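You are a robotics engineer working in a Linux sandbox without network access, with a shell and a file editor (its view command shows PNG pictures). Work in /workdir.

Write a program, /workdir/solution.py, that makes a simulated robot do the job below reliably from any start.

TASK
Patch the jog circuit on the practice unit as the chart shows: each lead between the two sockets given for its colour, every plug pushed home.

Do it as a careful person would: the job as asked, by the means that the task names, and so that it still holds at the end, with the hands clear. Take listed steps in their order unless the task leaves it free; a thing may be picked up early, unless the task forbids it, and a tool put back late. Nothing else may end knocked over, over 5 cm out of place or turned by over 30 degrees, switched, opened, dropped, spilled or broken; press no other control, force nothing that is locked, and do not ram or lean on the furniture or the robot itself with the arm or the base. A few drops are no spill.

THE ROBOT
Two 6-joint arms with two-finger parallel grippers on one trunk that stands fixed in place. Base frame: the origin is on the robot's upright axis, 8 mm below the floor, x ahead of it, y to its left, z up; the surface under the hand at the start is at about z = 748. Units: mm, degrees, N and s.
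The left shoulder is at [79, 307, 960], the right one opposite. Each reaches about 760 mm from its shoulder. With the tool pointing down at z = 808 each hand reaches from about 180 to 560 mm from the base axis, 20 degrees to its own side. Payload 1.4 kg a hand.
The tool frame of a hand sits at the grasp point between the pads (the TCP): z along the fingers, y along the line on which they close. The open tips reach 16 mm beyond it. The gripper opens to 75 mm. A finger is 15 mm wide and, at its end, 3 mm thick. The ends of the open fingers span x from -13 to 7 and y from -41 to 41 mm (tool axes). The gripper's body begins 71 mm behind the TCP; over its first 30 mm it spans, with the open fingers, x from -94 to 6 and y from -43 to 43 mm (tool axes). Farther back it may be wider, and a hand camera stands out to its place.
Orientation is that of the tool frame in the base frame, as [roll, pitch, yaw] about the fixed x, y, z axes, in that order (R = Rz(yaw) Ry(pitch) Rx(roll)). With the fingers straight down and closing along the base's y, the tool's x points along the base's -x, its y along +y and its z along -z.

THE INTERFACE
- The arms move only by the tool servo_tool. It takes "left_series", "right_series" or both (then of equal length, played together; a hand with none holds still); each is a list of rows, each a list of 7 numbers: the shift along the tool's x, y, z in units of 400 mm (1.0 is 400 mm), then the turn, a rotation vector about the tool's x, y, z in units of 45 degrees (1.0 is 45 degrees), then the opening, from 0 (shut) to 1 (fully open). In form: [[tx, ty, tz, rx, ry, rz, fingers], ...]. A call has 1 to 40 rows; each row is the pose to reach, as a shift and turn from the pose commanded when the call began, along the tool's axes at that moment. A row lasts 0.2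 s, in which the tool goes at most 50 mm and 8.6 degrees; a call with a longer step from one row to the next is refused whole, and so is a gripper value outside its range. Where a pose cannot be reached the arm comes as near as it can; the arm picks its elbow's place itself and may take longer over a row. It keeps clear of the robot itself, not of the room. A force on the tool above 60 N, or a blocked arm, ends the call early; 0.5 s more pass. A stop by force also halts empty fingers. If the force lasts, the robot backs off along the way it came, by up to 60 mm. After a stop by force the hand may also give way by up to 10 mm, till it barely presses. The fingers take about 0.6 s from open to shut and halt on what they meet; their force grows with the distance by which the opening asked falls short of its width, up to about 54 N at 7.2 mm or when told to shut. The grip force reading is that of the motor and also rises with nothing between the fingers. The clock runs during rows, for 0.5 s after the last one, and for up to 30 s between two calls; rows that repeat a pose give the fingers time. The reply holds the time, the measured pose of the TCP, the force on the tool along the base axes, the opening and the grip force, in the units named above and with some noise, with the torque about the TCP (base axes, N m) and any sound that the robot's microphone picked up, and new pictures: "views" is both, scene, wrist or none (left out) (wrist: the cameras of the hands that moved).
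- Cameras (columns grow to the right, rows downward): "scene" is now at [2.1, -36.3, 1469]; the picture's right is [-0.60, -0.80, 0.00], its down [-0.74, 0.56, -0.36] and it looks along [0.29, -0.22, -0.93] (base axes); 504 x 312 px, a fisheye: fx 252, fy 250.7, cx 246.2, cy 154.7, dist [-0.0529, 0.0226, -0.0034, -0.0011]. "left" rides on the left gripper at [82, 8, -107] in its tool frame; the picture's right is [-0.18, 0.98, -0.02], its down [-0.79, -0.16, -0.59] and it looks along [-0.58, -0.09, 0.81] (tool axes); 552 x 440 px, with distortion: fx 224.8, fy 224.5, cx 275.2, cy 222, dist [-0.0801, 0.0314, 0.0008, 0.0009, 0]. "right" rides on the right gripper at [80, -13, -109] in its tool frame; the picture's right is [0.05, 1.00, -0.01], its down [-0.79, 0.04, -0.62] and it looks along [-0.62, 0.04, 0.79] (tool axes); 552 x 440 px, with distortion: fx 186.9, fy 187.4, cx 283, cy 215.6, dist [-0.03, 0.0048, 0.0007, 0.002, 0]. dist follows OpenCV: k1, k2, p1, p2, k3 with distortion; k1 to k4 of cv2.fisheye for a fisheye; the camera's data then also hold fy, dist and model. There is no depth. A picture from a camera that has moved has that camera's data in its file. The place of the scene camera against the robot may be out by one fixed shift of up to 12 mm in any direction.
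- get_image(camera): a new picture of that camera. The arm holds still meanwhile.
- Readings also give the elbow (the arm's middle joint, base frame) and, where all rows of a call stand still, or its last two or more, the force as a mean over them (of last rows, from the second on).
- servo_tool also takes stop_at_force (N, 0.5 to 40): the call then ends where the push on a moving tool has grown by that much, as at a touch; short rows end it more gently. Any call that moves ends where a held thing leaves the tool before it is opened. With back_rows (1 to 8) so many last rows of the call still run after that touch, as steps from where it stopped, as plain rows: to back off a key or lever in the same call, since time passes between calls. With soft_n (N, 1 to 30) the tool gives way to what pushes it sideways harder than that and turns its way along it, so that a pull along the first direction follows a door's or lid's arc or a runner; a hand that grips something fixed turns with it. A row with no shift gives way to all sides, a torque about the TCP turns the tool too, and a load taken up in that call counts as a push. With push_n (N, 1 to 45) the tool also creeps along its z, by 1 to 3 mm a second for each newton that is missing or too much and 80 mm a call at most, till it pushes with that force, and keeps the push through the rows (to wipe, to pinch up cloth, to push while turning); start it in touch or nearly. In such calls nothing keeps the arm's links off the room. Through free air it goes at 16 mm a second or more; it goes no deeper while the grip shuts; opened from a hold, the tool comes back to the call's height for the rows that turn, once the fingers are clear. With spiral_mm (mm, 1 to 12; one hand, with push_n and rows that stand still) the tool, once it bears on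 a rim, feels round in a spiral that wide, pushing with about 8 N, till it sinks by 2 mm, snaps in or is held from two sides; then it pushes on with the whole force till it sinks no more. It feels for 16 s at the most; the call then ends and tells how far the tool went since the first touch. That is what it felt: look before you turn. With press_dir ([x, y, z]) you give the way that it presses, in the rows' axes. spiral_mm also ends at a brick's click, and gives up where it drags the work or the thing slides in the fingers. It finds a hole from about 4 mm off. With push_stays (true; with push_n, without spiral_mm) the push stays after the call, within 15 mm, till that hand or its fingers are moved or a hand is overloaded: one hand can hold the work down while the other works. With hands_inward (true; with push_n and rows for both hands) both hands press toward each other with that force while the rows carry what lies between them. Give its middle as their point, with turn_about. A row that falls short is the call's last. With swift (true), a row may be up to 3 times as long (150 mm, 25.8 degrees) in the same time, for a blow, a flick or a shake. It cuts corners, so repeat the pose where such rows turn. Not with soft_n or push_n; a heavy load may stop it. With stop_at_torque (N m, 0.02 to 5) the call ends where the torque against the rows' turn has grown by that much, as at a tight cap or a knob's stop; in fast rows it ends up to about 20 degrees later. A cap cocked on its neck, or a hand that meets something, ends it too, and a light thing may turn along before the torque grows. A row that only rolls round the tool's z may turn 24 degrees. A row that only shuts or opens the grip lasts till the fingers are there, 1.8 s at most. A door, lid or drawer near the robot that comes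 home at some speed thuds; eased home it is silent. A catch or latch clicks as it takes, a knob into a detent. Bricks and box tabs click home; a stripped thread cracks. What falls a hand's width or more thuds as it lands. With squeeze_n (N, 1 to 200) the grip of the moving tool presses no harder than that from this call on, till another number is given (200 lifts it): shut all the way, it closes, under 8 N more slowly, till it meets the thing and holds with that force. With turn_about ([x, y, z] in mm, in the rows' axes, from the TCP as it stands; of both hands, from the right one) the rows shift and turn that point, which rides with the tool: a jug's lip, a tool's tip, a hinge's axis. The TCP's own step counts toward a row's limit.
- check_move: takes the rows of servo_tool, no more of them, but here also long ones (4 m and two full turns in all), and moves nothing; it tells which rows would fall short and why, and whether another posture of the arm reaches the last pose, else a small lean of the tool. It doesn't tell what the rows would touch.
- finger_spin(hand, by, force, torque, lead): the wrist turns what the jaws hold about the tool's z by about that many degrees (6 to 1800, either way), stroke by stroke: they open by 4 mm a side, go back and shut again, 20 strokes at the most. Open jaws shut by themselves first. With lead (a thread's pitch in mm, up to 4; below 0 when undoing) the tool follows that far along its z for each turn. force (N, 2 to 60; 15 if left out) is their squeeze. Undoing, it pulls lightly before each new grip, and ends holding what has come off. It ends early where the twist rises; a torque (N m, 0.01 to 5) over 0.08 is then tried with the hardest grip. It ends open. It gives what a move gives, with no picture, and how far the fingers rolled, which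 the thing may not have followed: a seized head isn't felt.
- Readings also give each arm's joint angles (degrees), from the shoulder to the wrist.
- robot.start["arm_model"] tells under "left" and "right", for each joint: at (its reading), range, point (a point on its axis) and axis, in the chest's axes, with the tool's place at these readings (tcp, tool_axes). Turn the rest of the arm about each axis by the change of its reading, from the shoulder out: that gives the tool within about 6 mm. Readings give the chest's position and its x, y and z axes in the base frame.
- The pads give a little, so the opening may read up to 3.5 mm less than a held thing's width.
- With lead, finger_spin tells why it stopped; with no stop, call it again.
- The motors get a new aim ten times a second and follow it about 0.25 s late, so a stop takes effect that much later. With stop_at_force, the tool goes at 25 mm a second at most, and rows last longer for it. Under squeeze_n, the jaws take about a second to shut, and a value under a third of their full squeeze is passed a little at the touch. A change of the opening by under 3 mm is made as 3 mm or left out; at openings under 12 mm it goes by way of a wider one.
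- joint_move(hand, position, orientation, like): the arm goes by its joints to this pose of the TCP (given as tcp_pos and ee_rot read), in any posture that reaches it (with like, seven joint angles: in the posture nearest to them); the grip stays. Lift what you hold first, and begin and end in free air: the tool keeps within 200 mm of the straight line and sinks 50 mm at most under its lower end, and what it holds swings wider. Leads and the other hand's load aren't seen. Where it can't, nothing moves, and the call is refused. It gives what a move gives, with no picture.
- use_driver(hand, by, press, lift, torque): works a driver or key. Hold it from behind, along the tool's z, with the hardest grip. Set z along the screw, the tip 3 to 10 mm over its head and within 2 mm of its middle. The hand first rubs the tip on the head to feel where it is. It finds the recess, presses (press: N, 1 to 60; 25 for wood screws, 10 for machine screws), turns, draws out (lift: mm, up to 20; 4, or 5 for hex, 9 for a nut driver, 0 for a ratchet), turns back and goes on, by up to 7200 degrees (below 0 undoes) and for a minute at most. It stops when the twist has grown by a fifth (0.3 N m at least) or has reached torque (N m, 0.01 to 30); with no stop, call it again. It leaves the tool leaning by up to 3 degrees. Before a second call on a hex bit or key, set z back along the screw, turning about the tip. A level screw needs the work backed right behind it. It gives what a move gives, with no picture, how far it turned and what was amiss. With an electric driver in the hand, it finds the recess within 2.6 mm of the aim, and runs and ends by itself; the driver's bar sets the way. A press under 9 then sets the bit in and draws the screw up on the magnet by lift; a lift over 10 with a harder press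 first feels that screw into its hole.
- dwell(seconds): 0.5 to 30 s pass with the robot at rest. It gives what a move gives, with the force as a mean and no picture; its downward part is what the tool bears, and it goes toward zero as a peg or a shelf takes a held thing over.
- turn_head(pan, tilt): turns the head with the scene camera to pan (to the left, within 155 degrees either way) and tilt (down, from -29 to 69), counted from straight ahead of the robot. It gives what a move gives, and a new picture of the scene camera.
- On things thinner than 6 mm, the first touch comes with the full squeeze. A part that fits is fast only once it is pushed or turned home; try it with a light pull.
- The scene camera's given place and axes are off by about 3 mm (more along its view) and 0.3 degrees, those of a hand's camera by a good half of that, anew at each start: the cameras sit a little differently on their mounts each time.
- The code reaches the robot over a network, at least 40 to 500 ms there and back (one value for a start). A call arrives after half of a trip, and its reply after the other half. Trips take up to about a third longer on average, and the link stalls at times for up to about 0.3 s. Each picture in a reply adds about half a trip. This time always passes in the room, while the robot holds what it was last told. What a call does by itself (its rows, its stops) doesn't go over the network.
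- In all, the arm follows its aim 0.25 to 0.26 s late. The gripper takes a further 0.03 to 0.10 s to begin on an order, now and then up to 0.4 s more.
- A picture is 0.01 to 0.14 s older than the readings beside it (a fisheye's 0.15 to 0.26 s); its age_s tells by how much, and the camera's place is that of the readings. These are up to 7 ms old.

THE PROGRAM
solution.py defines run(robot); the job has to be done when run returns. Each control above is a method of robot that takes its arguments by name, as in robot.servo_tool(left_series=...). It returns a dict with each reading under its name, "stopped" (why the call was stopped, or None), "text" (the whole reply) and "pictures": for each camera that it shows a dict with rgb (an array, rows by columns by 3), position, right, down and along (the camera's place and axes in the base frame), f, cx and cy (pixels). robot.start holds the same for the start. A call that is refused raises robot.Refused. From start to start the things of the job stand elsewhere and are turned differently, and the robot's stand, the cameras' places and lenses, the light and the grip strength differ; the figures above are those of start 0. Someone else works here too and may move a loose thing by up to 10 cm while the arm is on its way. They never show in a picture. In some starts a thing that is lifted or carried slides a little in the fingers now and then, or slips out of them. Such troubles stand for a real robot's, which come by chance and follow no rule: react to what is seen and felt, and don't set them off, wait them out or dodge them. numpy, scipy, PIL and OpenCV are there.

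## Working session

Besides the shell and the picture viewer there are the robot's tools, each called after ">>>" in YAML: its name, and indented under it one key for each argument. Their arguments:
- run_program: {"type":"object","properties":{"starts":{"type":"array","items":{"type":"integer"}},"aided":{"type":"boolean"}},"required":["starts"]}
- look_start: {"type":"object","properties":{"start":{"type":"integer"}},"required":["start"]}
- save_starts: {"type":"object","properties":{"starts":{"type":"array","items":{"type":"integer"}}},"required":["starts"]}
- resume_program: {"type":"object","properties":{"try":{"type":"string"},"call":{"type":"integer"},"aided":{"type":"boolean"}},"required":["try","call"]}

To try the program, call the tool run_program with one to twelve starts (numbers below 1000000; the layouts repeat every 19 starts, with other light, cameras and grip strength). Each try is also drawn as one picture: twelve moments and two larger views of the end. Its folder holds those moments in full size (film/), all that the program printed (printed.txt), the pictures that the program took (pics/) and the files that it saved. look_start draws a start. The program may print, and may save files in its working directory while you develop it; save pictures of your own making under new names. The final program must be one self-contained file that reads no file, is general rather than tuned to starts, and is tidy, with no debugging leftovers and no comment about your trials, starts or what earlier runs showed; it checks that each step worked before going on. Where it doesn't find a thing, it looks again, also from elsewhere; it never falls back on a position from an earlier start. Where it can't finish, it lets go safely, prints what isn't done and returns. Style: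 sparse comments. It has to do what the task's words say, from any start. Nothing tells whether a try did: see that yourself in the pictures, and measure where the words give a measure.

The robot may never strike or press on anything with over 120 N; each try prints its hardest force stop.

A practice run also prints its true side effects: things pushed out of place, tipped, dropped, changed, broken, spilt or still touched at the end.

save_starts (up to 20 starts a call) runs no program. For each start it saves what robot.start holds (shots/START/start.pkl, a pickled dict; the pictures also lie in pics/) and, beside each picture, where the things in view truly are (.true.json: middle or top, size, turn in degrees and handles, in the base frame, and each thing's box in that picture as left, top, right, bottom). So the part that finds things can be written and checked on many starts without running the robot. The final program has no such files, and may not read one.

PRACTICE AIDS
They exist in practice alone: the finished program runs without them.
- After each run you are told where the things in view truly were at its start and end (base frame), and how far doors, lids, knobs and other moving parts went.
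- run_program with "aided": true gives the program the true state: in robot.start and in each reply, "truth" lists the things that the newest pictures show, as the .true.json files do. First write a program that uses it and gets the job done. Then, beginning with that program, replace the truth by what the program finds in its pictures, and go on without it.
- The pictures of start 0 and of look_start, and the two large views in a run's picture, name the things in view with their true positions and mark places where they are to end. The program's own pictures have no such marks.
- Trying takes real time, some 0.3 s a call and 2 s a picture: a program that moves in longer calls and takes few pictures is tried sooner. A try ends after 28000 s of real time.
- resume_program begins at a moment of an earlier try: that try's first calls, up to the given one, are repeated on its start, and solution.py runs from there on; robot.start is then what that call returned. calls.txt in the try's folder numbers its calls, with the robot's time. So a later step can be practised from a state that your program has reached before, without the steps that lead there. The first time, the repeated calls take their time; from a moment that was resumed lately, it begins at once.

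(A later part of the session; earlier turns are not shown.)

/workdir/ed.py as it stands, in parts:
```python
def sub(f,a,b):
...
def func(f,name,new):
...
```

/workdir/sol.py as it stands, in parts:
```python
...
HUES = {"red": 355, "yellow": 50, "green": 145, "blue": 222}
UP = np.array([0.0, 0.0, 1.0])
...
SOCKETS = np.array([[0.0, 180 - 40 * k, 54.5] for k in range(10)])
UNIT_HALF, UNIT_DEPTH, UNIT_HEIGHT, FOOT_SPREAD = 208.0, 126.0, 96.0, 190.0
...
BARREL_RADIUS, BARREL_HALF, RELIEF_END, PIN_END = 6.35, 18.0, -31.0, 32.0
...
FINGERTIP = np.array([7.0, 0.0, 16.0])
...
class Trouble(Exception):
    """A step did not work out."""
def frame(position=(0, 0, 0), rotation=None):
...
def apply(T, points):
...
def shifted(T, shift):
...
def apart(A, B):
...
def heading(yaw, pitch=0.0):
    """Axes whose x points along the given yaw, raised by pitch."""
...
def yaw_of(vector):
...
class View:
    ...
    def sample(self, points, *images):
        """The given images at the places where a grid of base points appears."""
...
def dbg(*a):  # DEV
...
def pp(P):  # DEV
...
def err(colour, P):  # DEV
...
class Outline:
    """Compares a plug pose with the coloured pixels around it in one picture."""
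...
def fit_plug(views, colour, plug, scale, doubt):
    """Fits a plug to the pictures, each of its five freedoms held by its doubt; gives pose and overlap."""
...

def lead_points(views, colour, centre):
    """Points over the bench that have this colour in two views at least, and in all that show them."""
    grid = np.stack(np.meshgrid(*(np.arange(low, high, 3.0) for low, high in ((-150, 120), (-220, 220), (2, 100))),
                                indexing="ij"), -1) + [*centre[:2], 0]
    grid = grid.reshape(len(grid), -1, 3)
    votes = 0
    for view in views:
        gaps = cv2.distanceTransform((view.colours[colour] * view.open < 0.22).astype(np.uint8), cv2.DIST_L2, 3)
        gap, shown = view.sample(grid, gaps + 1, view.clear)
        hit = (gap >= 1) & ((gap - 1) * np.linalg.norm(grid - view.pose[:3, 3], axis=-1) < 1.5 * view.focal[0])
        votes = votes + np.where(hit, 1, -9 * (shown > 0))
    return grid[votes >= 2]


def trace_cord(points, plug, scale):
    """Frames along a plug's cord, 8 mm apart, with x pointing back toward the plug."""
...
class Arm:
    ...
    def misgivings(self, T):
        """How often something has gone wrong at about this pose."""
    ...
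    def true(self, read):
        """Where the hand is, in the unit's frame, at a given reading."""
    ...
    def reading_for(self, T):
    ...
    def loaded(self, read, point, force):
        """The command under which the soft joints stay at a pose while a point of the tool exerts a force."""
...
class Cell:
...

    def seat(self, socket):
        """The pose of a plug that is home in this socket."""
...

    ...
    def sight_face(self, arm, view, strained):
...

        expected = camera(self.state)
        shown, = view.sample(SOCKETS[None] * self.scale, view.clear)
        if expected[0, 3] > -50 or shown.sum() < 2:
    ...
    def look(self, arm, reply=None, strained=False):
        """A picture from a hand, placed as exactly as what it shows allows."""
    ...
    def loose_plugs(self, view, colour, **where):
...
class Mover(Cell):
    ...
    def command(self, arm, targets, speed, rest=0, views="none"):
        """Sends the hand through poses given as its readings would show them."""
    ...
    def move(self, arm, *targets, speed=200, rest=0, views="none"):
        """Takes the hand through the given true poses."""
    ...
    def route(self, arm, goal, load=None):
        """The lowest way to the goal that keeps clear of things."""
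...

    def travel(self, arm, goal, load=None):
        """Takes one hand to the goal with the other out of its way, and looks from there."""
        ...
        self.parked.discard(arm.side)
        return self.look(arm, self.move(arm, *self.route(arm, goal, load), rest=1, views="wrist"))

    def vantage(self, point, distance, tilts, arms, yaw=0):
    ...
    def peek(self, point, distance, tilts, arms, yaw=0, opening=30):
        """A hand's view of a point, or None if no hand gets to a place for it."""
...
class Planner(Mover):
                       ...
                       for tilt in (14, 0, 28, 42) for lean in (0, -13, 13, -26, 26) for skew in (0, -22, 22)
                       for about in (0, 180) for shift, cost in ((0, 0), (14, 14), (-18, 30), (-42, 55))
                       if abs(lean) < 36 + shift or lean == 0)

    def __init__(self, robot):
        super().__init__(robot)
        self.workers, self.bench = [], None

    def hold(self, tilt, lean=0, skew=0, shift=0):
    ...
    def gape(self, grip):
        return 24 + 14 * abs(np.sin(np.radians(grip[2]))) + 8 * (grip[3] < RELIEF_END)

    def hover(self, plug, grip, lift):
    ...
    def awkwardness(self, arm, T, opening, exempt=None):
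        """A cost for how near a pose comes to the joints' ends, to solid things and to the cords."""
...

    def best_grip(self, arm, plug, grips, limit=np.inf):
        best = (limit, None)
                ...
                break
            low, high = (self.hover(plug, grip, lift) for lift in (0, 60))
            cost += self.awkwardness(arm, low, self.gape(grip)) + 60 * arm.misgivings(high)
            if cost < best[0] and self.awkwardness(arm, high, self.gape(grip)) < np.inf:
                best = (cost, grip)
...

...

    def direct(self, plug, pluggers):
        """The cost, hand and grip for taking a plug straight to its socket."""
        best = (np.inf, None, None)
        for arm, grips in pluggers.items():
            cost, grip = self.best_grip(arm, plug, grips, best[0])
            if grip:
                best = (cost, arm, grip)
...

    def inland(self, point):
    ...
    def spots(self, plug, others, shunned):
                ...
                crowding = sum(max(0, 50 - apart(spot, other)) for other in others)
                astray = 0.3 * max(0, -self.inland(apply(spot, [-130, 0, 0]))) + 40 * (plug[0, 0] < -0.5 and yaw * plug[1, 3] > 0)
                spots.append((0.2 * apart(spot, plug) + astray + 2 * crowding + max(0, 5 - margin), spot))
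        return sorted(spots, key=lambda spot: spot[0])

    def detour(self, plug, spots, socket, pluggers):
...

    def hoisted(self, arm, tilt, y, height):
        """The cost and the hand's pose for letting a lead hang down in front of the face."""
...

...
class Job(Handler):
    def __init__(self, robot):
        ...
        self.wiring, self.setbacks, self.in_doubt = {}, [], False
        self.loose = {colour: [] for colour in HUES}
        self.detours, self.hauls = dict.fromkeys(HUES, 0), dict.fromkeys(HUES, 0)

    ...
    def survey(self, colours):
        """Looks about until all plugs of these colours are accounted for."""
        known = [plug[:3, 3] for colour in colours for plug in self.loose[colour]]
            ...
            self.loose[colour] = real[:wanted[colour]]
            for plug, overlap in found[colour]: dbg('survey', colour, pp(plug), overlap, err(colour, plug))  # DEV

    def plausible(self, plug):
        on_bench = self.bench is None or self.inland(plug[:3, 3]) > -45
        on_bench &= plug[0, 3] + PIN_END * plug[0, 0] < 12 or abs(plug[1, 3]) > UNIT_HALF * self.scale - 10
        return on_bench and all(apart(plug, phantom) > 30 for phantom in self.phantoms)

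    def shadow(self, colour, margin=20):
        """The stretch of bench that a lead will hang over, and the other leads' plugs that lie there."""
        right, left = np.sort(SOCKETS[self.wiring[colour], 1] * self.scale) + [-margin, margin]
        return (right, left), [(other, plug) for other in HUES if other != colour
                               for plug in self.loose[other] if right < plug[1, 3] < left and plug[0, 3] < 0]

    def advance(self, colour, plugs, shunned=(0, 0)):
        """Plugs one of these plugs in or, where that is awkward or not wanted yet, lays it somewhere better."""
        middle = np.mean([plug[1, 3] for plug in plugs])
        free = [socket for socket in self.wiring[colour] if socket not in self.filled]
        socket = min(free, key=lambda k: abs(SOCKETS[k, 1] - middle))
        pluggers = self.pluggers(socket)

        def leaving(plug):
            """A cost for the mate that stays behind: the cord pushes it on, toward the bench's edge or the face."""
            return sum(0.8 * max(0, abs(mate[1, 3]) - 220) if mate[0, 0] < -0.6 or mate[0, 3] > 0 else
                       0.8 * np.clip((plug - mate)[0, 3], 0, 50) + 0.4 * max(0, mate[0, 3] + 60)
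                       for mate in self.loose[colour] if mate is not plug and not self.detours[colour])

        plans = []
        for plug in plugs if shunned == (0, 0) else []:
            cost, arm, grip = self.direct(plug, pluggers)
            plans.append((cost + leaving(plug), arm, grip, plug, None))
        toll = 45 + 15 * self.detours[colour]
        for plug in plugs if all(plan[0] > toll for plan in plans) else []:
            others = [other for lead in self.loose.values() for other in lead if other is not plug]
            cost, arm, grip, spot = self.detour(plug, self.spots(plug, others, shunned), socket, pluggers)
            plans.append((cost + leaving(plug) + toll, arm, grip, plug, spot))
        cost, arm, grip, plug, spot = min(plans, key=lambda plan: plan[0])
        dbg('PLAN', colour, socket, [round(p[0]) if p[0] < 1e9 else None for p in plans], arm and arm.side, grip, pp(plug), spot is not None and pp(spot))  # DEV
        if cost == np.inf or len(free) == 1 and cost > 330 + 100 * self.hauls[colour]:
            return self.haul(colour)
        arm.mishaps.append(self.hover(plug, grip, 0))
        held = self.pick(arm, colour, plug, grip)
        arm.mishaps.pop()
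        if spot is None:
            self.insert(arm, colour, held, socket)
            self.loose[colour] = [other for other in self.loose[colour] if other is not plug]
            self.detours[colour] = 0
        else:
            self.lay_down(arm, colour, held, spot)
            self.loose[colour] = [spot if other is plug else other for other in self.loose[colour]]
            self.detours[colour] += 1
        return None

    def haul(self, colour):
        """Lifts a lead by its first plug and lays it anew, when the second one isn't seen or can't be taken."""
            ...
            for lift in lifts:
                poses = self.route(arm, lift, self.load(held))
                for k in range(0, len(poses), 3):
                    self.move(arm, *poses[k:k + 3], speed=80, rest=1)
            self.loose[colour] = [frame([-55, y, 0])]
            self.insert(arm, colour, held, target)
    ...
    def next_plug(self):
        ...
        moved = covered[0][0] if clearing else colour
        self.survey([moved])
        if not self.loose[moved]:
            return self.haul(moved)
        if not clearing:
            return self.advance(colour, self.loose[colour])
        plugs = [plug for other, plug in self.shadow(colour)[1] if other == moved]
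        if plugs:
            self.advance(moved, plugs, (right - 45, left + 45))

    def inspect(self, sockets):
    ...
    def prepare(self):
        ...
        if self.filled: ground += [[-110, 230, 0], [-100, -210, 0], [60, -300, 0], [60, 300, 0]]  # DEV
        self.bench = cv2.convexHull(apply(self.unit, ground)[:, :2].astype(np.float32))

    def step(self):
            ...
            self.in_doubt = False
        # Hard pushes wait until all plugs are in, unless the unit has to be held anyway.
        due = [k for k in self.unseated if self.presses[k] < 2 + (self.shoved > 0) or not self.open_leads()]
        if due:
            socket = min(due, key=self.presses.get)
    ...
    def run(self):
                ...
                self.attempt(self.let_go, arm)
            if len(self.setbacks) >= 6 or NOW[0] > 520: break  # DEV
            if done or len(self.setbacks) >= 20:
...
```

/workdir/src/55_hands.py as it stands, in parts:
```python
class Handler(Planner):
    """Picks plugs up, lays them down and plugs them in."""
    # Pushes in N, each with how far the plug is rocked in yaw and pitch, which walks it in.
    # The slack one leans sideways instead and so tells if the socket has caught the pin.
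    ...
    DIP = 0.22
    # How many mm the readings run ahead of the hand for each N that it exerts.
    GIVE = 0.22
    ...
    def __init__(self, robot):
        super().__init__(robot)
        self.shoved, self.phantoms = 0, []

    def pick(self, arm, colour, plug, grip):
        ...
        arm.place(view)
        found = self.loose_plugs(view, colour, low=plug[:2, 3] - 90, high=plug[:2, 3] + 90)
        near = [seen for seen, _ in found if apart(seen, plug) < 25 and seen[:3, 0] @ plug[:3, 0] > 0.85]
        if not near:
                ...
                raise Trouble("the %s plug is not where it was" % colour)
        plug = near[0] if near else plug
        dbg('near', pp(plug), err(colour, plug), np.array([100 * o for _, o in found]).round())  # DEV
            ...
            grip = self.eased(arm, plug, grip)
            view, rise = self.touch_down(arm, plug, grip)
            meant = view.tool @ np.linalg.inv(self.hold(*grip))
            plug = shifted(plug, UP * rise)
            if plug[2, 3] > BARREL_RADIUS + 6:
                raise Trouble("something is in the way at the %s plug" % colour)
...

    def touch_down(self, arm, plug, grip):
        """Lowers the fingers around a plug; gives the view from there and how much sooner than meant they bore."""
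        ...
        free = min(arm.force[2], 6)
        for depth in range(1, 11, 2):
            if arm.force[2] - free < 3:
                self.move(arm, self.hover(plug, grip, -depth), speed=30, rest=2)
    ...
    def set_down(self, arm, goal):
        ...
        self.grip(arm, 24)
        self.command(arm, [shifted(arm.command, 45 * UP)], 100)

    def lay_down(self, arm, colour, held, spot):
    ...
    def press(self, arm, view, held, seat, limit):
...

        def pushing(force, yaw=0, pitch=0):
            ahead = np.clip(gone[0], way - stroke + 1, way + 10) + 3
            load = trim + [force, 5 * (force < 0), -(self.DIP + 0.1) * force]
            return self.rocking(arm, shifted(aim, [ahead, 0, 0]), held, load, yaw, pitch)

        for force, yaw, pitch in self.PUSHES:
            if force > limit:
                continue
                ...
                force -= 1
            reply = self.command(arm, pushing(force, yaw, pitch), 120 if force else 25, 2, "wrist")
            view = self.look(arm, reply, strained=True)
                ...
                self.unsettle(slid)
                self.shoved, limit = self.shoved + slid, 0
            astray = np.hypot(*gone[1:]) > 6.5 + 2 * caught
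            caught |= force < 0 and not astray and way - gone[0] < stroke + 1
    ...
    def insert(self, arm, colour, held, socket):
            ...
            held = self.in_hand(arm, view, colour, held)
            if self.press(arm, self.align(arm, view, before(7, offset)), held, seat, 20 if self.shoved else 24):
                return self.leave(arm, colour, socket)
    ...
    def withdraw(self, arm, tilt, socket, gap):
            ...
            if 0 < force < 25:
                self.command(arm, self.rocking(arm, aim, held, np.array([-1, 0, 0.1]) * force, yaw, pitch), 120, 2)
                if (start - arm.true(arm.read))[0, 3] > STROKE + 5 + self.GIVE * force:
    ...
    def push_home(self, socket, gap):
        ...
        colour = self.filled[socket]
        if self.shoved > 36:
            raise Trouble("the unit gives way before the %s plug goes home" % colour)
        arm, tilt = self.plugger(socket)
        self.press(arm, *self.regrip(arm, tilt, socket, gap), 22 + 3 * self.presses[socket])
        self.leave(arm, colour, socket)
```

View /workdir/v/m.png

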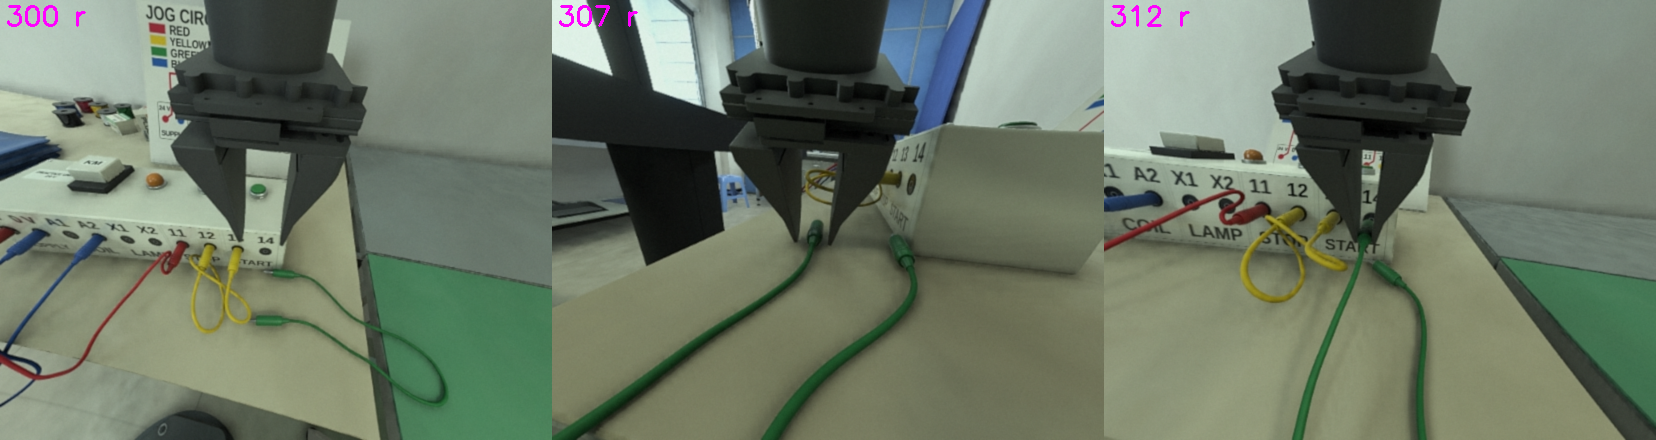

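```bash
cd /workdir && python3 - <<'E'
from ed import *
sub('40','SOCKETS[None] * self.scale, view.clear)','SOCKETS[None] * self.scale, view.open)')
func('25','lead_points','''def lead_points(views, colour, centre):
    """Points over the bench that have this colour in most of the views, and in all that show them."""
    spans = [np.arange(low, high, 3.0) for low, high in ((-150, 120), (-200, 200), (2, 100))]
    grid = np.stack(np.meshgrid(*spans, indexing="ij"), -1) + [*centre[:2], 0]
    sheet, votes = grid.reshape(len(grid), -1, 3), np.zeros(grid.shape[:3])
    for view in views:
        gaps = cv2.distanceTransform((view.colours[colour] * view.open < 0.2).astype(np.uint8), cv2.DIST_L2, 3)
        gap, shown = view.sample(sheet, gaps + 1, view.clear)
        hit = (gap >= 1) & ((gap - 1) * np.linalg.norm(sheet - view.pose[:3, 3], axis=-1) < 1.5 * view.focal[0])
        votes += np.where(hit, 1, -9 * (shown > 0)).reshape(votes.shape)
    blobs, _ = ndimage.label(votes >= max(2, len(views) - 1), np.ones((3, 3, 3)))
    return grid[(blobs > 0) & (np.bincount(blobs.ravel())[blobs] > 20)]
''')
# planner
sub('50','''                       for about in (0, 180) for shift, cost in ((0, 0), (14, 14), (-18, 30), (-42, 55))
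                       if abs(lean) < 36 + shift or lean == 0)
''','''                       for about in (0, 180) for shift, cost in ((0, 0), (14, 14)))
    CORD_GRIPS = sorted((0.7 * tilt + 0.4 * abs(skew), (tilt, 0, skew + about, 6))
                        for tilt in (0, 14, 28) for skew in (0, -25, 25) for about in (0, 180))
''')
sub('50','''        self.workers, self.bench = [], None
''','''        self.workers, self.bench, self.cords = [], None, np.zeros((0, 3))
''')
sub('50',''' + 8 * (grip[3] < RELIEF_END)''','')
sub('50','''    def best_grip(self''','''    def headroom(self, ends, way=UP):
        """How far the fixed cords stay from a line that is lifted this way."""
        offsets, span = self.cords[self.cords[:, 2] > ends[:, 2].min()] - ends[0], (ends[1] - ends[0])[:2]
        offsets = (offsets - np.outer(offsets[:, 2] / way[2], way))[:, :2]
        offsets -= np.outer(np.clip(offsets @ span / (span @ span), 0, 1), span)
        return np.linalg.norm(offsets, axis=1).min(initial=99)

    def openness(self, plug):
        """How much room a plug has to come up in; below 0 it lies under something."""
        return self.headroom(apply(plug, np.array([[-20, 0, 2], [28, 0, 2]]) * self.scale)) - 5

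    def finger_room(self, plug, grip):
        low, reach = self.hover(plug, grip, 0), self.gape(grip) / 2 + 2
        tips = apply(low, FINGERTIP + [[-4, -reach, 0], [-4, reach, 0]])
        return self.headroom(tips, (self.hover(plug, grip, 1) - low)[:3, 3])

    def best_grip(self''')
sub('50','''            low, high = (self.hover(plug, grip, lift) for lift in (0, 60))
            cost += self.awkwardness(arm, low, self.gape(grip)) + 60 * arm.misgivings(high)
''','''            room = self.finger_room(plug, grip)
            if room < 3:
                continue
            low, high = (self.hover(plug, grip, lift) for lift in (0, 60))
            cost += self.awkwardness(arm, low, self.gape(grip)) + 60 * arm.misgivings(high) + 6 * max(0, 12 - room)
''')
sub('50','''                astray = 0.3 * max(0, -self.inland(apply(spot, [-130, 0, 0]))) + 40 * (plug[0, 0] < -0.5 and yaw * plug[1, 3] > 0)
                spots.append(''','''                crowding += 2 * max(0, 15 - self.openness(spot))
                astray = 0.3 * max(0, -self.inland(apply(spot, [-130, 0, 0])))
                if plug[0, 0] < -0.5:
                    # A lead that is turned round pushes its other plug toward the middle.
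                    astray += 40 * (yaw * plug[1, 3] > 0) + 0.7 * np.clip(230 - abs(y), 0, 60)
                spots.append(''')
sub('50','''    def hoisted(self''','''    def drawing(self, plug, cord, pluggers):
        """The cost, hand, grip, place on the cord and pull for drawing a plug out into the open."""
        options = []
        for k, place in enumerate(cord[::3] or [plug]):
            handle = frame([*place[:2, 3], max(place[2, 3] - 4, BARREL_RADIUS * self.scale)], heading(yaw_of(place[:, 0])))
            yaw = yaw_of(apply(plug, [10, 0, 0]) - place[:3, 3])
            takers = [(arm, *self.best_grip(arm, handle, self.CORD_GRIPS)) for arm in self.workers]
            for swing, length in itertools.product((0, -30, 30, -60, 60)[:max(1, 5 - 2 * (k // 2))], (50, 85, 120, 160)):
                pull = heading(yaw + swing) @ [-length, 0, 0]
                end = frame([*(plug[:3, 3] + pull)[:2], BARREL_RADIUS * self.scale], heading(yaw + swing / 2))
                cost = 4 * k + 0.15 * (abs(swing) + length) + 4 * max(0, 30 - self.openness(end))
                cost += 3 * max(0, 5 - self.inland(end[:3, 3])) + 0.3 * max(0, -self.inland(handle[:3, 3] + pull))
                options += [(cost + taking, arm, grip, handle, pull, end) for arm, taking, grip in takers if grip]
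        best = (np.inf,)
        for cost, arm, grip, handle, pull, end in sorted(options, key=lambda option: option[0]):
            for way in (shifted(handle, pull * part / 4) for part in range(1, 5) if cost < best[0]):
                cost += self.awkwardness(arm, self.hover(way, grip, 5), 20) / 4 + 30 * (self.finger_room(way, grip) < 3)
            if cost < best[0]:
                cost += min(self.direct(end, pluggers, 80)[0], 80)
            if cost < best[0]:
                best = (cost, arm, grip, handle, pull)
        return best

    def hoisted(self''')
sub('50','''    def direct(self, plug, pluggers):
        """The cost, hand and grip for taking a plug straight to its socket."""
        best = (np.inf, None, None)
        for arm, grips in pluggers.items():
            cost, grip = self.best_grip(arm, plug, grips, best[0])
''','''    def direct(self, plug, pluggers, limit=np.inf):
        """The cost, hand and grip for taking a plug straight to its socket."""
        best = (np.inf, None, None)
        for arm, grips in pluggers.items():
            cost, grip = self.best_grip(arm, plug, grips, min(limit, best[0]))
''')
# mover
sub('45','''    def travel(self, arm, goal, load=None):''','''    def carry(self, arm, poses, speed=200):
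        """Takes a loaded hand through the poses bit by bit, and back again if its lead is caught."""
        passed = [arm.true(arm.command)]
        for k in range(0, len(poses), 2):
            self.move(arm, *poses[k:k + 2], speed=speed)
            dbg('carry', apart(arm.read, arm.command), np.linalg.norm(arm.force))  # DEV
            if apart(arm.read, arm.command) > 25 or np.linalg.norm(arm.force) > 28:
                arm.mishaps.append(poses[-1])
                self.move(arm, poses[k], *passed[::-1], speed=120, rest=1)
                raise Trouble("the lead in the %s hand is caught" % arm.side)
            passed += poses[k:k + 2]

    def travel(self, arm, goal, load=None):''')
sub('45','''        return self.look(arm, self.move(arm, *self.route(arm, goal, load), rest=1, views="wrist"))
''','''        poses = self.route(arm, goal, load)
        if load is not None and self.filled:
            self.carry(arm, poses)
            poses = poses[-1:]
        return self.look(arm, self.move(arm, *poses, rest=1, views="wrist"))
''')
# hands
s=open('src/55_hands.py').read()
a=s.index('    # Pushes in N'); b=s.index('    # How many mm the readings')
s=s[:a]+'''    # Pushes in N, each with how far the plug is rocked in pitch and how often in yaw, which walks it in.
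    # The slack one leans sideways instead and so tells if the socket has caught the pin.
    PUSHES = [(0, 0, 0), (5, 0, 0), (9, 0, 2), (11, 1, 2), (12, 0, 4), (-2, 0, 0), (10, 2, 4), (13, 0, 8), (14, 0, 8),
              (15, 0, 8), (11, 2, 4), *((force, 0, 8) for force in (16, 17, 18, 19, 20, 22, 24, 26, 28, 31, 35))]
    # The downward share of a push: enough to keep the unit in place, too little to jam the pin.
    DIP = 0.4
'''+s[b:]
open('src/55_hands.py','w').write(s)
func('55','rocking','''    def rocking(self, arm, aim, held, force, pitch=0, count=0):
        """Commands that rock a held plug about its socket's mouth while its pin exerts a force."""
        pivot, pin = apply(aim @ held, [BARREL_HALF, 0, 0]), apply(held, [PIN_END * self.scale, 0, 0])
        yaw = min(0.27 * abs(force[0]), 6)
        turns = [heading(yaw * side, pitch * (-1) ** k) for k in range(count) for side in (1, -1)] + [np.eye(3)]
        return [arm.loaded(arm.reading_for(frame(pivot, R) @ frame(-pivot) @ aim), pin, self.unit[:3, :3] @ force)
                for R in turns]
''')
sub('55','def pushing(force, yaw=0, pitch=0):','def pushing(force, *rocks):')
sub('55','held, load, yaw, pitch)','held, load, *rocks)')
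sub('55','''        for force, yaw, pitch in self.PUSHES:
            if force > limit:''','''        for force, *rocks in self.PUSHES:
            if force > limit:''')
sub('55','pushing(force, yaw, pitch), 120','pushing(force, *rocks), 120')
sub('55','''        for force, yaw, pitch in self.PUSHES:
            if 0 <''','''        for force, *rocks in self.PUSHES:
            if 0 <''')
sub('55','* force, yaw, pitch), 120, 2)','* force, *rocks), 120, 2)')
sub('55','''                self.shoved, limit = self.shoved + slid, 0
''','''                self.firmness, limit = max(min(force - 2, self.firmness), 12), 0
''')
sub('55','self.shoved, self.phantoms = 0, []','self.firmness, self.berth, self.phantoms = 20, None, []')
sub('55','20 if self.shoved else 24)','self.firmness)')
sub('55','''        if self.shoved > 36:''','''        if np.linalg.norm(self.middle() - self.berth) > 36:''')
sub('55','22 + 3 * self.presses[socket])','self.firmness + 4 * self.presses[socket] - 3)')
sub('40','''    def seat(self, socket):''','''    def middle(self):
        return apply(self.unit, [UNIT_DEPTH * self.scale / 2, 0, 0])

    def seat(self, socket):''')
sub('55','''        found = self.loose_plugs(view, colour, low=plug[:2, 3] - 90, high=plug[:2, 3] + 90)
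''','''        level = plug[2, 3] - BARREL_RADIUS * self.scale
        found = self.loose_plugs(view, colour, low=plug[:2, 3] - 90, high=plug[:2, 3] + 90, height=level)
''')
sub('55','plug = near[0] if near else plug','plug = near[0] if near and level < 2 else plug')
sub('55','if plug[2, 3] > BARREL_RADIUS + 6:','if plug[2, 3] > BARREL_RADIUS + level + 6:')
sub('55','''        for depth in range(1, 11, 2):
''','''        for depth in range(1, 3 if raised else 11, 2):
''')
sub('55','def touch_down(self, arm, plug, grip):','def touch_down(self, arm, plug, grip, raised):')
sub('55','self.touch_down(arm, plug, grip)','self.touch_down(arm, plug, grip, level > 2)')
sub('55','''        self.command(arm, [shifted(arm.command, 45 * UP)], 100)
''','''        across = arm.command[:3, 1]
        self.command(arm, [shifted(arm.command, 55 * (UP - across * across[2]))], 100)

    def draw(self, arm, grip, handle, pull):
        """Takes a lead by its cord and draws it along the bench."""
        arm.opening = self.gape(grip)
        self.travel(arm, self.hover(handle, grip, 70))
        self.move(arm, self.hover(handle, grip, 20), speed=60)
        view, _ = self.touch_down(arm, handle, grip, handle[2, 3] > 12)
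        arm.origin = view.tool
        self.grip(arm, 0)
        self.carry(arm, [shifted(arm.origin, 6 * UP + pull * part) for part in np.linspace(0, 1, 10)], 60)
        self.set_down(arm, shifted(arm.origin, pull + 2 * UP))
''')
# job
sub('60','''        self.loose = {colour: [] for colour in HUES}
''','''        self.loose, self.tails = {colour: [] for colour in HUES}, np.zeros((0, 3))
''')
sub('60','''        """Looks about until all plugs of these colours are accounted for."""''','''        """Looks about until all plugs of these colours are accounted for; gives the last view."""''')
sub('60','''err(colour, plug))  # DEV

    def plausible''','''err(colour, plug))  # DEV
        return view

    def study(self, colour, view):
        """Adds views from other sides, which tell if a loose plug is propped up and where the cords run."""
        middle = np.mean([plug[:3, 3] for plug in self.loose[colour]], 0)
        views = [view, *(self.peek(middle + [0, y, 0], 210, tilts, self.workers)
                         for y, tilts in ((80, (5, 20, 35)), (0, (35, 45, 25)), (-80, (5, 20, 35))))]
        views = [view for view in views if view and view.anchored]
        for k, plug in enumerate(self.loose[colour]):
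            showing = [view for view in views if Outline(view, colour, plug, self.scale).visible > 0.8]
            seen, overlap = fit_plug(showing, colour, plug, self.scale, [10, 10, 8, 20, 15])
            dbg('study', len(views), len(showing), pp(seen), overlap, err(colour, seen))  # DEV
            if len(showing) > 2 and overlap > 0.65 and (seen - plug)[2, 3] > 3:
                dbg('NOTE raised', pp(seen)[[2, 4]].round())  # DEV
                self.loose[colour][k] = seen
        self.tails = lead_points(views, colour, middle)
        cords = [lead_points(views, other, middle) for other in set(self.filled.values()) - {colour}]
        for socket in self.filled:
            own = trace_cord(self.tails, self.seat(socket), self.scale)[:16] if self.filled[socket] == colour else []
            cords += [apply(self.seat(socket), np.linspace([-45, 0, 0], [15, 0, 0], 16)),
                      *(apply(place, [[0, 0, 0], [4, 0, 0]]) for place in own)]
        cords = np.concatenate([np.zeros((0, 3)), *cords])
        self.cords = cords[(cords[:, 0] < 0) & (abs(cords[:, 1]) < 255)]

    def plausible''')
func('60','advance','''    def advance(self, colour, plugs, shunned=(0, 0)):
        """Plugs one of these plugs in or, where that is awkward or not wanted yet, gets it somewhere better."""
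        middle = np.mean([plug[1, 3] for plug in plugs])
        free = [socket for socket in self.wiring[colour] if socket not in self.filled]
        socket = min(free, key=lambda k: abs(SOCKETS[k, 1] - middle))
        pluggers, toll = self.pluggers(socket), 45 + 15 * self.detours[colour]
        bare = [plug for plug in plugs if self.openness(plug) > 0]
        plans = [(330 + 100 * self.hauls[colour] if len(free) == 1 else 1e6, self.haul, ())]

        def consider(action, plug, extra, cost, *how):
            plans.append((cost + extra + self.leaving(colour, plug), action, (plug, *how)))

        def least():
            return min(plan[0] for plan in plans)

        for plug in bare if shunned == (0, 0) else []:
            consider(self.plug_in, plug, 0, *self.direct(plug, pluggers), socket)
        for plug in bare if least() > toll else []:
            others = [other for lead in self.loose.values() for other in lead if other is not plug]
            consider(self.relay, plug, toll, *self.detour(plug, self.spots(plug, others, shunned), socket, pluggers))
        for plug in plugs if least() > toll + 60 else []:
            cord = trace_cord(self.tails, plug, self.scale)
            consider(self.draw_out, plug, toll + 60, *self.drawing(plug, cord, pluggers))
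        _, action, how = min(plans, key=lambda plan: plan[0])
        if how: dbg('PLAN', colour, socket, [round(p[0]) if p[0] < 1e5 else None for p in plans], how[1].side, how[2], pp(how[0]), *([pp(how[3])] if action != self.plug_in else []))  # DEV
        else: dbg('PLAN', colour, socket, [round(p[0]) if p[0] < 1e5 else None for p in plans], pp(plugs[0]))  # DEV
        action(colour, *how)

    def leaving(self, colour, plug):
        """A cost for the mate that stays behind: the cord pushes it on, toward the bench's edge or the face."""
        return sum(0.8 * max(0, abs(mate[1, 3]) - 220) if mate[0, 0] < -0.6 or mate[0, 3] > 0 else
                   0.8 * np.clip((plug - mate)[0, 3], 0, 50) + 0.4 * max(0, mate[0, 3] + 60)
                   for mate in self.loose[colour] if mate is not plug and not self.detours[colour])

    def take(self, colour, plug, arm, grip):
        arm.mishaps.append(self.hover(plug, grip, 0))
        held = self.pick(arm, colour, plug, grip)
        arm.mishaps.pop()
        return held

    def plug_in(self, colour, plug, arm, grip, socket):
        self.insert(arm, colour, self.take(colour, plug, arm, grip), socket)
        self.loose[colour] = [other for other in self.loose[colour] if other is not plug]
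        self.detours[colour] = 0

    def relay(self, colour, plug, arm, grip, spot):
        self.lay_down(arm, colour, self.take(colour, plug, arm, grip), spot)
        self.moved(colour, plug, spot)

    def draw_out(self, colour, plug, arm, grip, handle, pull):
        dbg('NOTE draw', pull[:2].round())  # DEV
        arm.mishaps.append(self.hover(handle, grip, 0))
        self.moved(colour, plug, shifted(plug, pull))
        self.draw(arm, grip, handle, pull)

    def moved(self, colour, plug, spot):
        self.loose[colour] = [spot if other is plug else other for other in self.loose[colour]]
        self.detours[colour] += 1
''')
sub('60','''                poses = self.route(arm, lift, self.load(held))
                for k in range(0, len(poses), 3):
                    self.move(arm, *poses[k:k + 3], speed=80, rest=1)
''','''                self.carry(arm, self.route(arm, lift, self.load(held)), 80)
''')
sub('60','''        self.survey([moved])
        if not self.loose[moved]:
            return self.haul(moved)
        if not clearing:
            return self.advance(colour, self.loose[colour])
        plugs = [plug for other, plug in self.shadow(colour)[1] if other == moved]
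        if plugs:
            self.advance(moved, plugs, (right - 45, left + 45))
''','''        view = self.survey([moved])
        if not self.loose[moved]:
            self.haul(moved)
            return
        self.study(moved, view)
        plugs = [plug for other, plug in self.shadow(colour)[1] if other == moved] if clearing else self.loose[colour]
        if plugs:
            self.advance(moved, plugs, (right - 45, left + 45) if clearing else (0, 0))
''')
sub('60','''        self.bench = cv2''','''        self.berth = self.middle()
        self.bench = cv2''')
sub('60','''        # Hard pushes wait until all plugs are in, unless the unit has to be held anyway.
        due = [k for k in self.unseated if self.presses[k] < 2 + (self.shoved > 0) or not self.open_leads()]
''','''        if self.berth is None: self.berth = self.middle()  # DEV
        # Hard pushes wait until all plugs are in.
        due = [k for k in self.unseated if self.presses[k] < 3 or not self.open_leads()]
''')
E
python3 build.py lib; cat t11.py
```

```text
from lay import *
import time,sol
class Rob: pass
for n in (0,3,6,7,11,12,13,14,15,17,18,35):
    U,s,P,T=layout(n)
    rob=Rob(); rob.start=pickle.load(open(f'shots/{n}/start.pkl','rb')); j=Job(rob)
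    j.believe(np.r_[U[:3,3],yaw_of(U[:3,0]),s,j.state[5:]])
    j.wiring=dict(red=[0,6],blue=[1,3],green=[2,9],yellow=[7,8]); j.chart=U@frame([280,0,90])
    j.workers=list(j.arms.values())
    for c in HUES:
        j.loose[c]=[np.linalg.inv(U)@p@(frame([13,0,0],heading(180)) if c in('green','blue') else np.eye(4)) for p in P[c]]
    j.bench=cv2.convexHull(apply(U,[*corners([0,-UNIT_HALF,0],[UNIT_DEPTH,UNIT_HALF,0])*s,*(p[:3,3] for l in j.loose.values() for p in l)])[:,:2].astype(np.float32))
    out=[]
    j.survey=lambda c:None; j.pick=lambda a,c,p,g:out.append(f'{c[0]}{a.side[0].upper()}{"" if g==(31,0,0,0) else g}'.replace(' ','')); j.lay_down=lambda a,c,h,sp:out.append('>%d,%d,%d;'%(*sp[:2,3],round(yaw_of(sp[:3,0]))))
    j.insert=lambda a,c,h,k:(j.filled.__setitem__(k,c),out.append(f'>{k};'))
    sol.dbg=lambda *a:None
    t=time.time()
    try:
        for i in range(16):
            if j.open_leads(): j.next_plug()
    except Trouble as e: out.append(str(e))
    print(n,round(time.time()-t),''.join(out).replace(';','; '))
```

```bash
cd /workdir && sed -i 's/j.survey=lambda c:None;/j.survey=lambda c:None; j.study=lambda c,v:None; j.draw=lambda *a:out.append("draw;");/' t11.py && python3 t11.py | sed -E 's/\([-0-9,]+\)//g' | cut -c1-200; cat > t36.py <<'E'
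from t34 import *
from lg import load
class Rob: pass
for run,src,k in ((31,2,104),(32,3,165),(33,6,161),(34,16,283)):
    D,V=get(run); rob=Rob(); rob.start=pickle.load(open('shots/0/start.pkl','rb')); j=Job(rob)
    d=pickle.loads(pickle.load(open(f'runs/029_start{src}/states.pkl','rb'))[k])
    for s,a in d.pop('arms').items(): j.arms[s].__dict__.update(a)
    d['workers']=[j.arms[s] for s in d['workers']]; j.__dict__.update(d); c=D['colour']; j.loose[c]=D['loose']
    it=iter([V[1],V[3],V[2]]); j.peek=lambda *a:next(it); t=time.time(); j.study(c,V[0])
    j.draw=j.insert=j.lay_down=j.haul=j.pick=lambda *a:None
    print('open',j.openness(j.loose[c][0]),len(j.cords)); j.advance(c,j.loose[c]); print(round(time.time()-t))
E
python3 t36.py | sed -E 's/ +/ /g'
```

```text
0 12 bR>3; bR>1; yR>7; yR>8; rL>-70,240,-105; rL>0; rL>-70,240,90; rR>6; gR>-70,-200,75; gR>9; gR>-70,-220,75; gR>2; 
3 10 bL>3; bL>1; yL>7; yL>8; rL>-70,240,-60; rL>0; rL>-70,240,-60; rL>6; gR>-70,-220,105; gR>9; gR>-70,-240,-60; gL>2; 
6 12 yL>7; yL>8; bL>3; bL>1; rL>-70,280,-60; rL>0; rL>-70,240,-60; rL>6; gR>-70,-240,105; gR>9; gR>-70,-260,-60; gL>2; 
7 11 yR>7; yR>8; bL>3; bL>1; rL>-70,220,-75; rL>0; rL>-70,220,-75; rL>6; gR>-70,-220,105; gR>9; gR>-70,-220,105; gR>2; 
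11 12 bL>3; bL>1; yL>7; yL>8; rL>-70,240,-75; rL>0; rL>-70,240,-75; rL>6; gR>-70,-200,120; gR>9; gR>-70,-200,105; gR>2; 
12 15 bL>3; bL>1; yL>7; yL>8; rL>-70,220,-60; rL>0; rL>-70,240,-60; rL>6; gR>-70,-200,120; gR>9; gL>-95,240,105; gL>2; 
13 10 bL>3; bL>1; yR>7; yR>8; rL>-70,220,-105; rL>0; rL>-70,240,-105; rL>6; gR>-70,-220,75; gR>9; gR>-70,-220,75; gR>2; 
14 10 bR>3; bR>1; yR>7; yR>8; rL>-70,240,-105; rL>0; rL>-70,240,-105; rL>6; gR>-70,-220,75; gR>9; gR>-70,-220,75; gR>2; 
15 11 bR>3; bR>1; yR>7; yR>8; rL>-70,240,-120; rL>0; rL>-70,240,-120; rL>6; gR>-95,-300,-105; gR>9; gR>-70,-240,60; gR>2; 
17 12 bL>3; bL>1; yL>7; yL>8; rL>-70,240,-90; rL>0; rL>-70,240,-90; rL>6; gR>-95,-200,90; gR>9; gR>-70,-220,90; gR>2; 
18 15 bR>3; bR>-70,-140,-60; bR>1; yR>7; yR>8; rR>0; rR>6; gR>9; gR>-70,-260,-75; gR>2; 
35 18 bL>-95,-20,-90; yL>7; yL>8; bL>3; bL>1; rL>-95,0,0; rL>0; rL>-95,-200,0; rL>6; gL>9; gL>2; 
[0 0s] study 4 4 [-59.2 130.8 5.6 74.7 -0.4] 0.74 err -
open -4.745383955020487 1344
[0 0s] PLAN yellow 8 [330, 211] right (14, 0, 0, 6) [-59.8 129.3 5.8 75.2 0.1] [-104. 31.7 5.8 58.8 0. ]
[0 0s] NOTE draw [ 18. -159.]
2
[0 0s] study 4 4 [-25.8 178.3 6.2 -36.4 -1. ] 0.79 err -
open -4.989427911013179 2331
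[0 0s] PLAN red 6 [330, 151] left (0, 0, 155, 6) [-24.1 177.5 6.2 -35.3 0. ] [-74.7 214. 6.2 -36.1 0. ]
[0 0s] NOTE draw [ 9. 85.]
2
[0 0s] study 4 4 [-51.3 145.3 6.3 -57.6 0.9] 0.84 err -
open -4.824276048498811 1850
[0 0s] PLAN red 6 [330, 236] left (0, 0, 155, 6) [-51.5 145.7 6.5 -57.3 -0.1] [-107.7 211.4 6.5 -36. 0. ]
[0 0s] NOTE draw [-20. 118.]
2
[0 0s] study 4 4 [-87.1 -33. 13.8 10.4 3.3] 0.82 err -
[0 0s] NOTE raised [14. 3.]
open 47.27633113217418 3935
[0 0s] PLAN red 6 [None, 0] left (31, 0, 0, 0) [-87.1 -33. 13.8 10.4 3.3]
1
```

```bash
cd /workdir && python3 - <<'E'
from ed import *
sub('50','astray += 40 * (yaw','astray += 80 * (yaw')
E
python3 multi.py - 3 29/2:105 29/6:162
```

```text
29/2:105 resume at 104
29/6:162 resume at 161
```

>>> resume_program:
  try: "029_start2"
  call: 104
  aided: true

```text
start 2: the program ran to its end; ended at 465 s after 90 calls; force stops 0; side effects: none; picture: runs/035_start2/film.png
truly, at the start (base frame, mm): red practice lead middle [641.0, 255.0, 751.0]; red practice plug middle [533.0, 185.0, 754.0], turned 114.0 degrees; red practice plug middle [512.0, 230.0, 754.0], turned 114.0 degrees; yellow practice lead middle [449.0, 77.0, 751.0]; yellow practice plug middle [411.0, 193.0, 754.0], turned 20.0 degrees; yellow practice plug middle [458.0, 210.0, 754.0], turned 20.0 degrees; green practice lead middle [596.0, -389.0, 751.0]; green practice plug middle [466.0, -373.0, 754.0], turned -108.0 degrees; blue practice lead middle [418.0, -169.0, 751.0]; blue practice plug middle [374.0, -292.0, 754.0], turned -9.0 degrees; blue practice plug middle [423.0, -299.0, 754.0], turned -9.0 degrees; red coil middle [150.0, -732.0, 775.0], turned -178.0 degrees; folded blue work t-shirt middle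 [588.0, 462.0, 777.0], turned -92.0 degrees; folded blue work t-shirt middle [595.0, 453.0, 757.0], turned -95.0 degrees; practice start button middle [534.0, -234.0, 845.0], slid to -0.0 (shut 0.0, open 3.0)
truly, at the end (base frame, mm): red practice lead middle [497.0, 241.0, 751.0]; red practice plug middle [472.0, 110.0, 754.0], turned 155.0 degrees; red practice plug middle [404.0, 146.0, 754.0], turned 157.0 degrees; yellow practice lead middle [349.0, -229.0, 762.0]; yellow practice plug middle [454.0, -176.0, 798.0], turned -92.0 degrees; yellow practice plug middle [453.0, -212.0, 798.0], turned -93.0 degrees; green practice lead middle [596.0, -389.0, 751.0]; green practice plug middle [482.0, -325.0, 754.0], turned -108.0 degrees; green practice plug middle [466.0, -373.0, 754.0], turned -108.0 degrees; blue practice lead middle [421.0, -22.0, 771.0]; blue practice plug middle [463.0, 42.0, 798.0], turned 88.0 degrees; red coil middle [150.0, -732.0, 775.0], turned -178.0 degrees; folded blue work t-shirt middle [588.0, 462.0, 777.0], turned -92.0 degrees; practice start button middle [534.0, -234.0, 845.0], slid to -0.0 (shut 0.0, open 3.0); folded blue work t-shirt middle [595.0, 453.0, 757.0], turned -95.0 degrees
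truly, parts that move: practice start button slides from 0 (shut) to 3 (open) mm: -0 at the start, -0 to -0 on the way, -0 at the end; practice stop button slides from 0 (shut) to 3 (open) mm: -0 at the start, -0 to -0 on the way, -0 at the end
[1, 3, 7, 8] 0
All eight plugs are home.
```

>>> resume_program:
  try: "029_start6"
  call: 161
  aided: true

```text
start 6: the program ran to its end; ended at 630 s after 89 calls; force stops 0; side effects: none; picture: runs/036_start6/film.png
truly, at the start (base frame, mm): red practice lead middle [494.0, 423.0, 745.0]; red practice plug middle [362.0, 394.0, 749.0], turned 88.0 degrees; red practice plug middle [364.0, 444.0, 749.0], turned 88.0 degrees; yellow practice lead middle [341.0, 174.0, 745.0]; yellow practice plug middle [357.0, 307.0, 749.0], turned -18.0 degrees; yellow practice plug middle [405.0, 292.0, 749.0], turned -18.0 degrees; green practice lead middle [613.0, -113.0, 745.0]; green practice plug middle [483.0, -82.0, 749.0], turned -92.0 degrees; green practice plug middle [481.0, -132.0, 749.0], turned -92.0 degrees; blue practice lead middle [379.0, 30.0, 745.0]; blue practice plug middle [342.0, -99.0, 749.0], turned -5.0 degrees; blue practice plug middle [392.0, -104.0, 749.0], turned -5.0 degrees; practice unit middle [510.0, 174.0, 807.0], turned -87.0 degrees; practice stop button middle [531.0, 93.0, 851.0], slid to -0.0 (shut 0.0, open 3.0); practice start button middle [535.0, 11.0, 851.0], slid to -0.0 (shut 0.0, open 3.0)
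truly, at the end (base frame, mm): red practice lead middle [332.0, 227.0, 783.0]; yellow practice lead middle [329.0, 75.0, 762.0]; yellow practice plug middle [440.0, 67.0, 798.0], turned -87.0 degrees; yellow practice plug middle [442.0, 26.0, 799.0], turned -87.0 degrees; green practice lead middle [465.0, -193.0, 745.0]; green practice plug middle [478.0, -66.0, 749.0], turned -159.0 degrees; green practice plug middle [390.0, -66.0, 749.0], turned -161.0 degrees; blue practice lead middle [319.0, 273.0, 758.0]; red coil middle [199.0, -469.0, 771.0], turned 135.0 degrees; folded blue work t-shirt middle [506.0, 709.0, 771.0], turned -87.0 degrees; folded blue work t-shirt middle [514.0, 701.0, 752.0], turned -90.0 degrees
truly, parts that move: practice stop button slides from 0 (shut) to 3 (open) mm: -0 at the start, -0 to -0 on the way, -0 at the end; practice start button slides from 0 (shut) to 3 (open) mm: -0 at the start, -0 to -0 on the way, -0 at the end
[0, 1, 3, 6, 7, 8] 0
All eight plugs are home.
```

```bash
cd /workdir && python3 sm.py 35 36 | cut -c1-260; grep -h carry runs/03[56]*/dbg.txt | awk '{if($4>a)a=$4; if($5>b)b=$5; s+=$4} END{print NR,s/NR,a,b}'
```

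```text
== 035_start2
4 y8 R(14,0,0,6) @-60,130,76 >-104,32,58 <4 NOTE draw [  18. -159.]> 
25 y8 R(31,0,0,0) @-69,-23,96 d-2:-18,-2 d-1:0,-1 |e1,0,-1 12:8 11:14* seat-0.0 
68 r0 L(14,0,180,0) @40,321,-153 >-70,240,-105 d-2:0,0 
== 036_start6
4 r6 L(0,0,155,6) @-52,146,-57 >-108,211,-37 <4 NOTE draw [-20. 118.]> 
24 r6 L(31,0,0,0) @-74,248,-35 d0:-2,0 |e-2,1,-1 12:8 14:12* seat-0.3 
62 g9 R(14,0,180,0) @30,-303,175 >-70,-240,105 d-4:-2,-2 
41 1.64341 3.55 9.84
```

```bash
cd /workdir && python3 - <<'E'
from ed import *
sub('45','arm.command) > 25 or np.linalg.norm(arm.force) > 28','arm.command) > 18 or np.linalg.norm(arm.force) > 25')
sub('60','NOW[0] > 520','NOW[0] > 750')
E
python3 build.py dev; rm -rf src_v5; cp -r src src_v5
```

```text
(no output)
```

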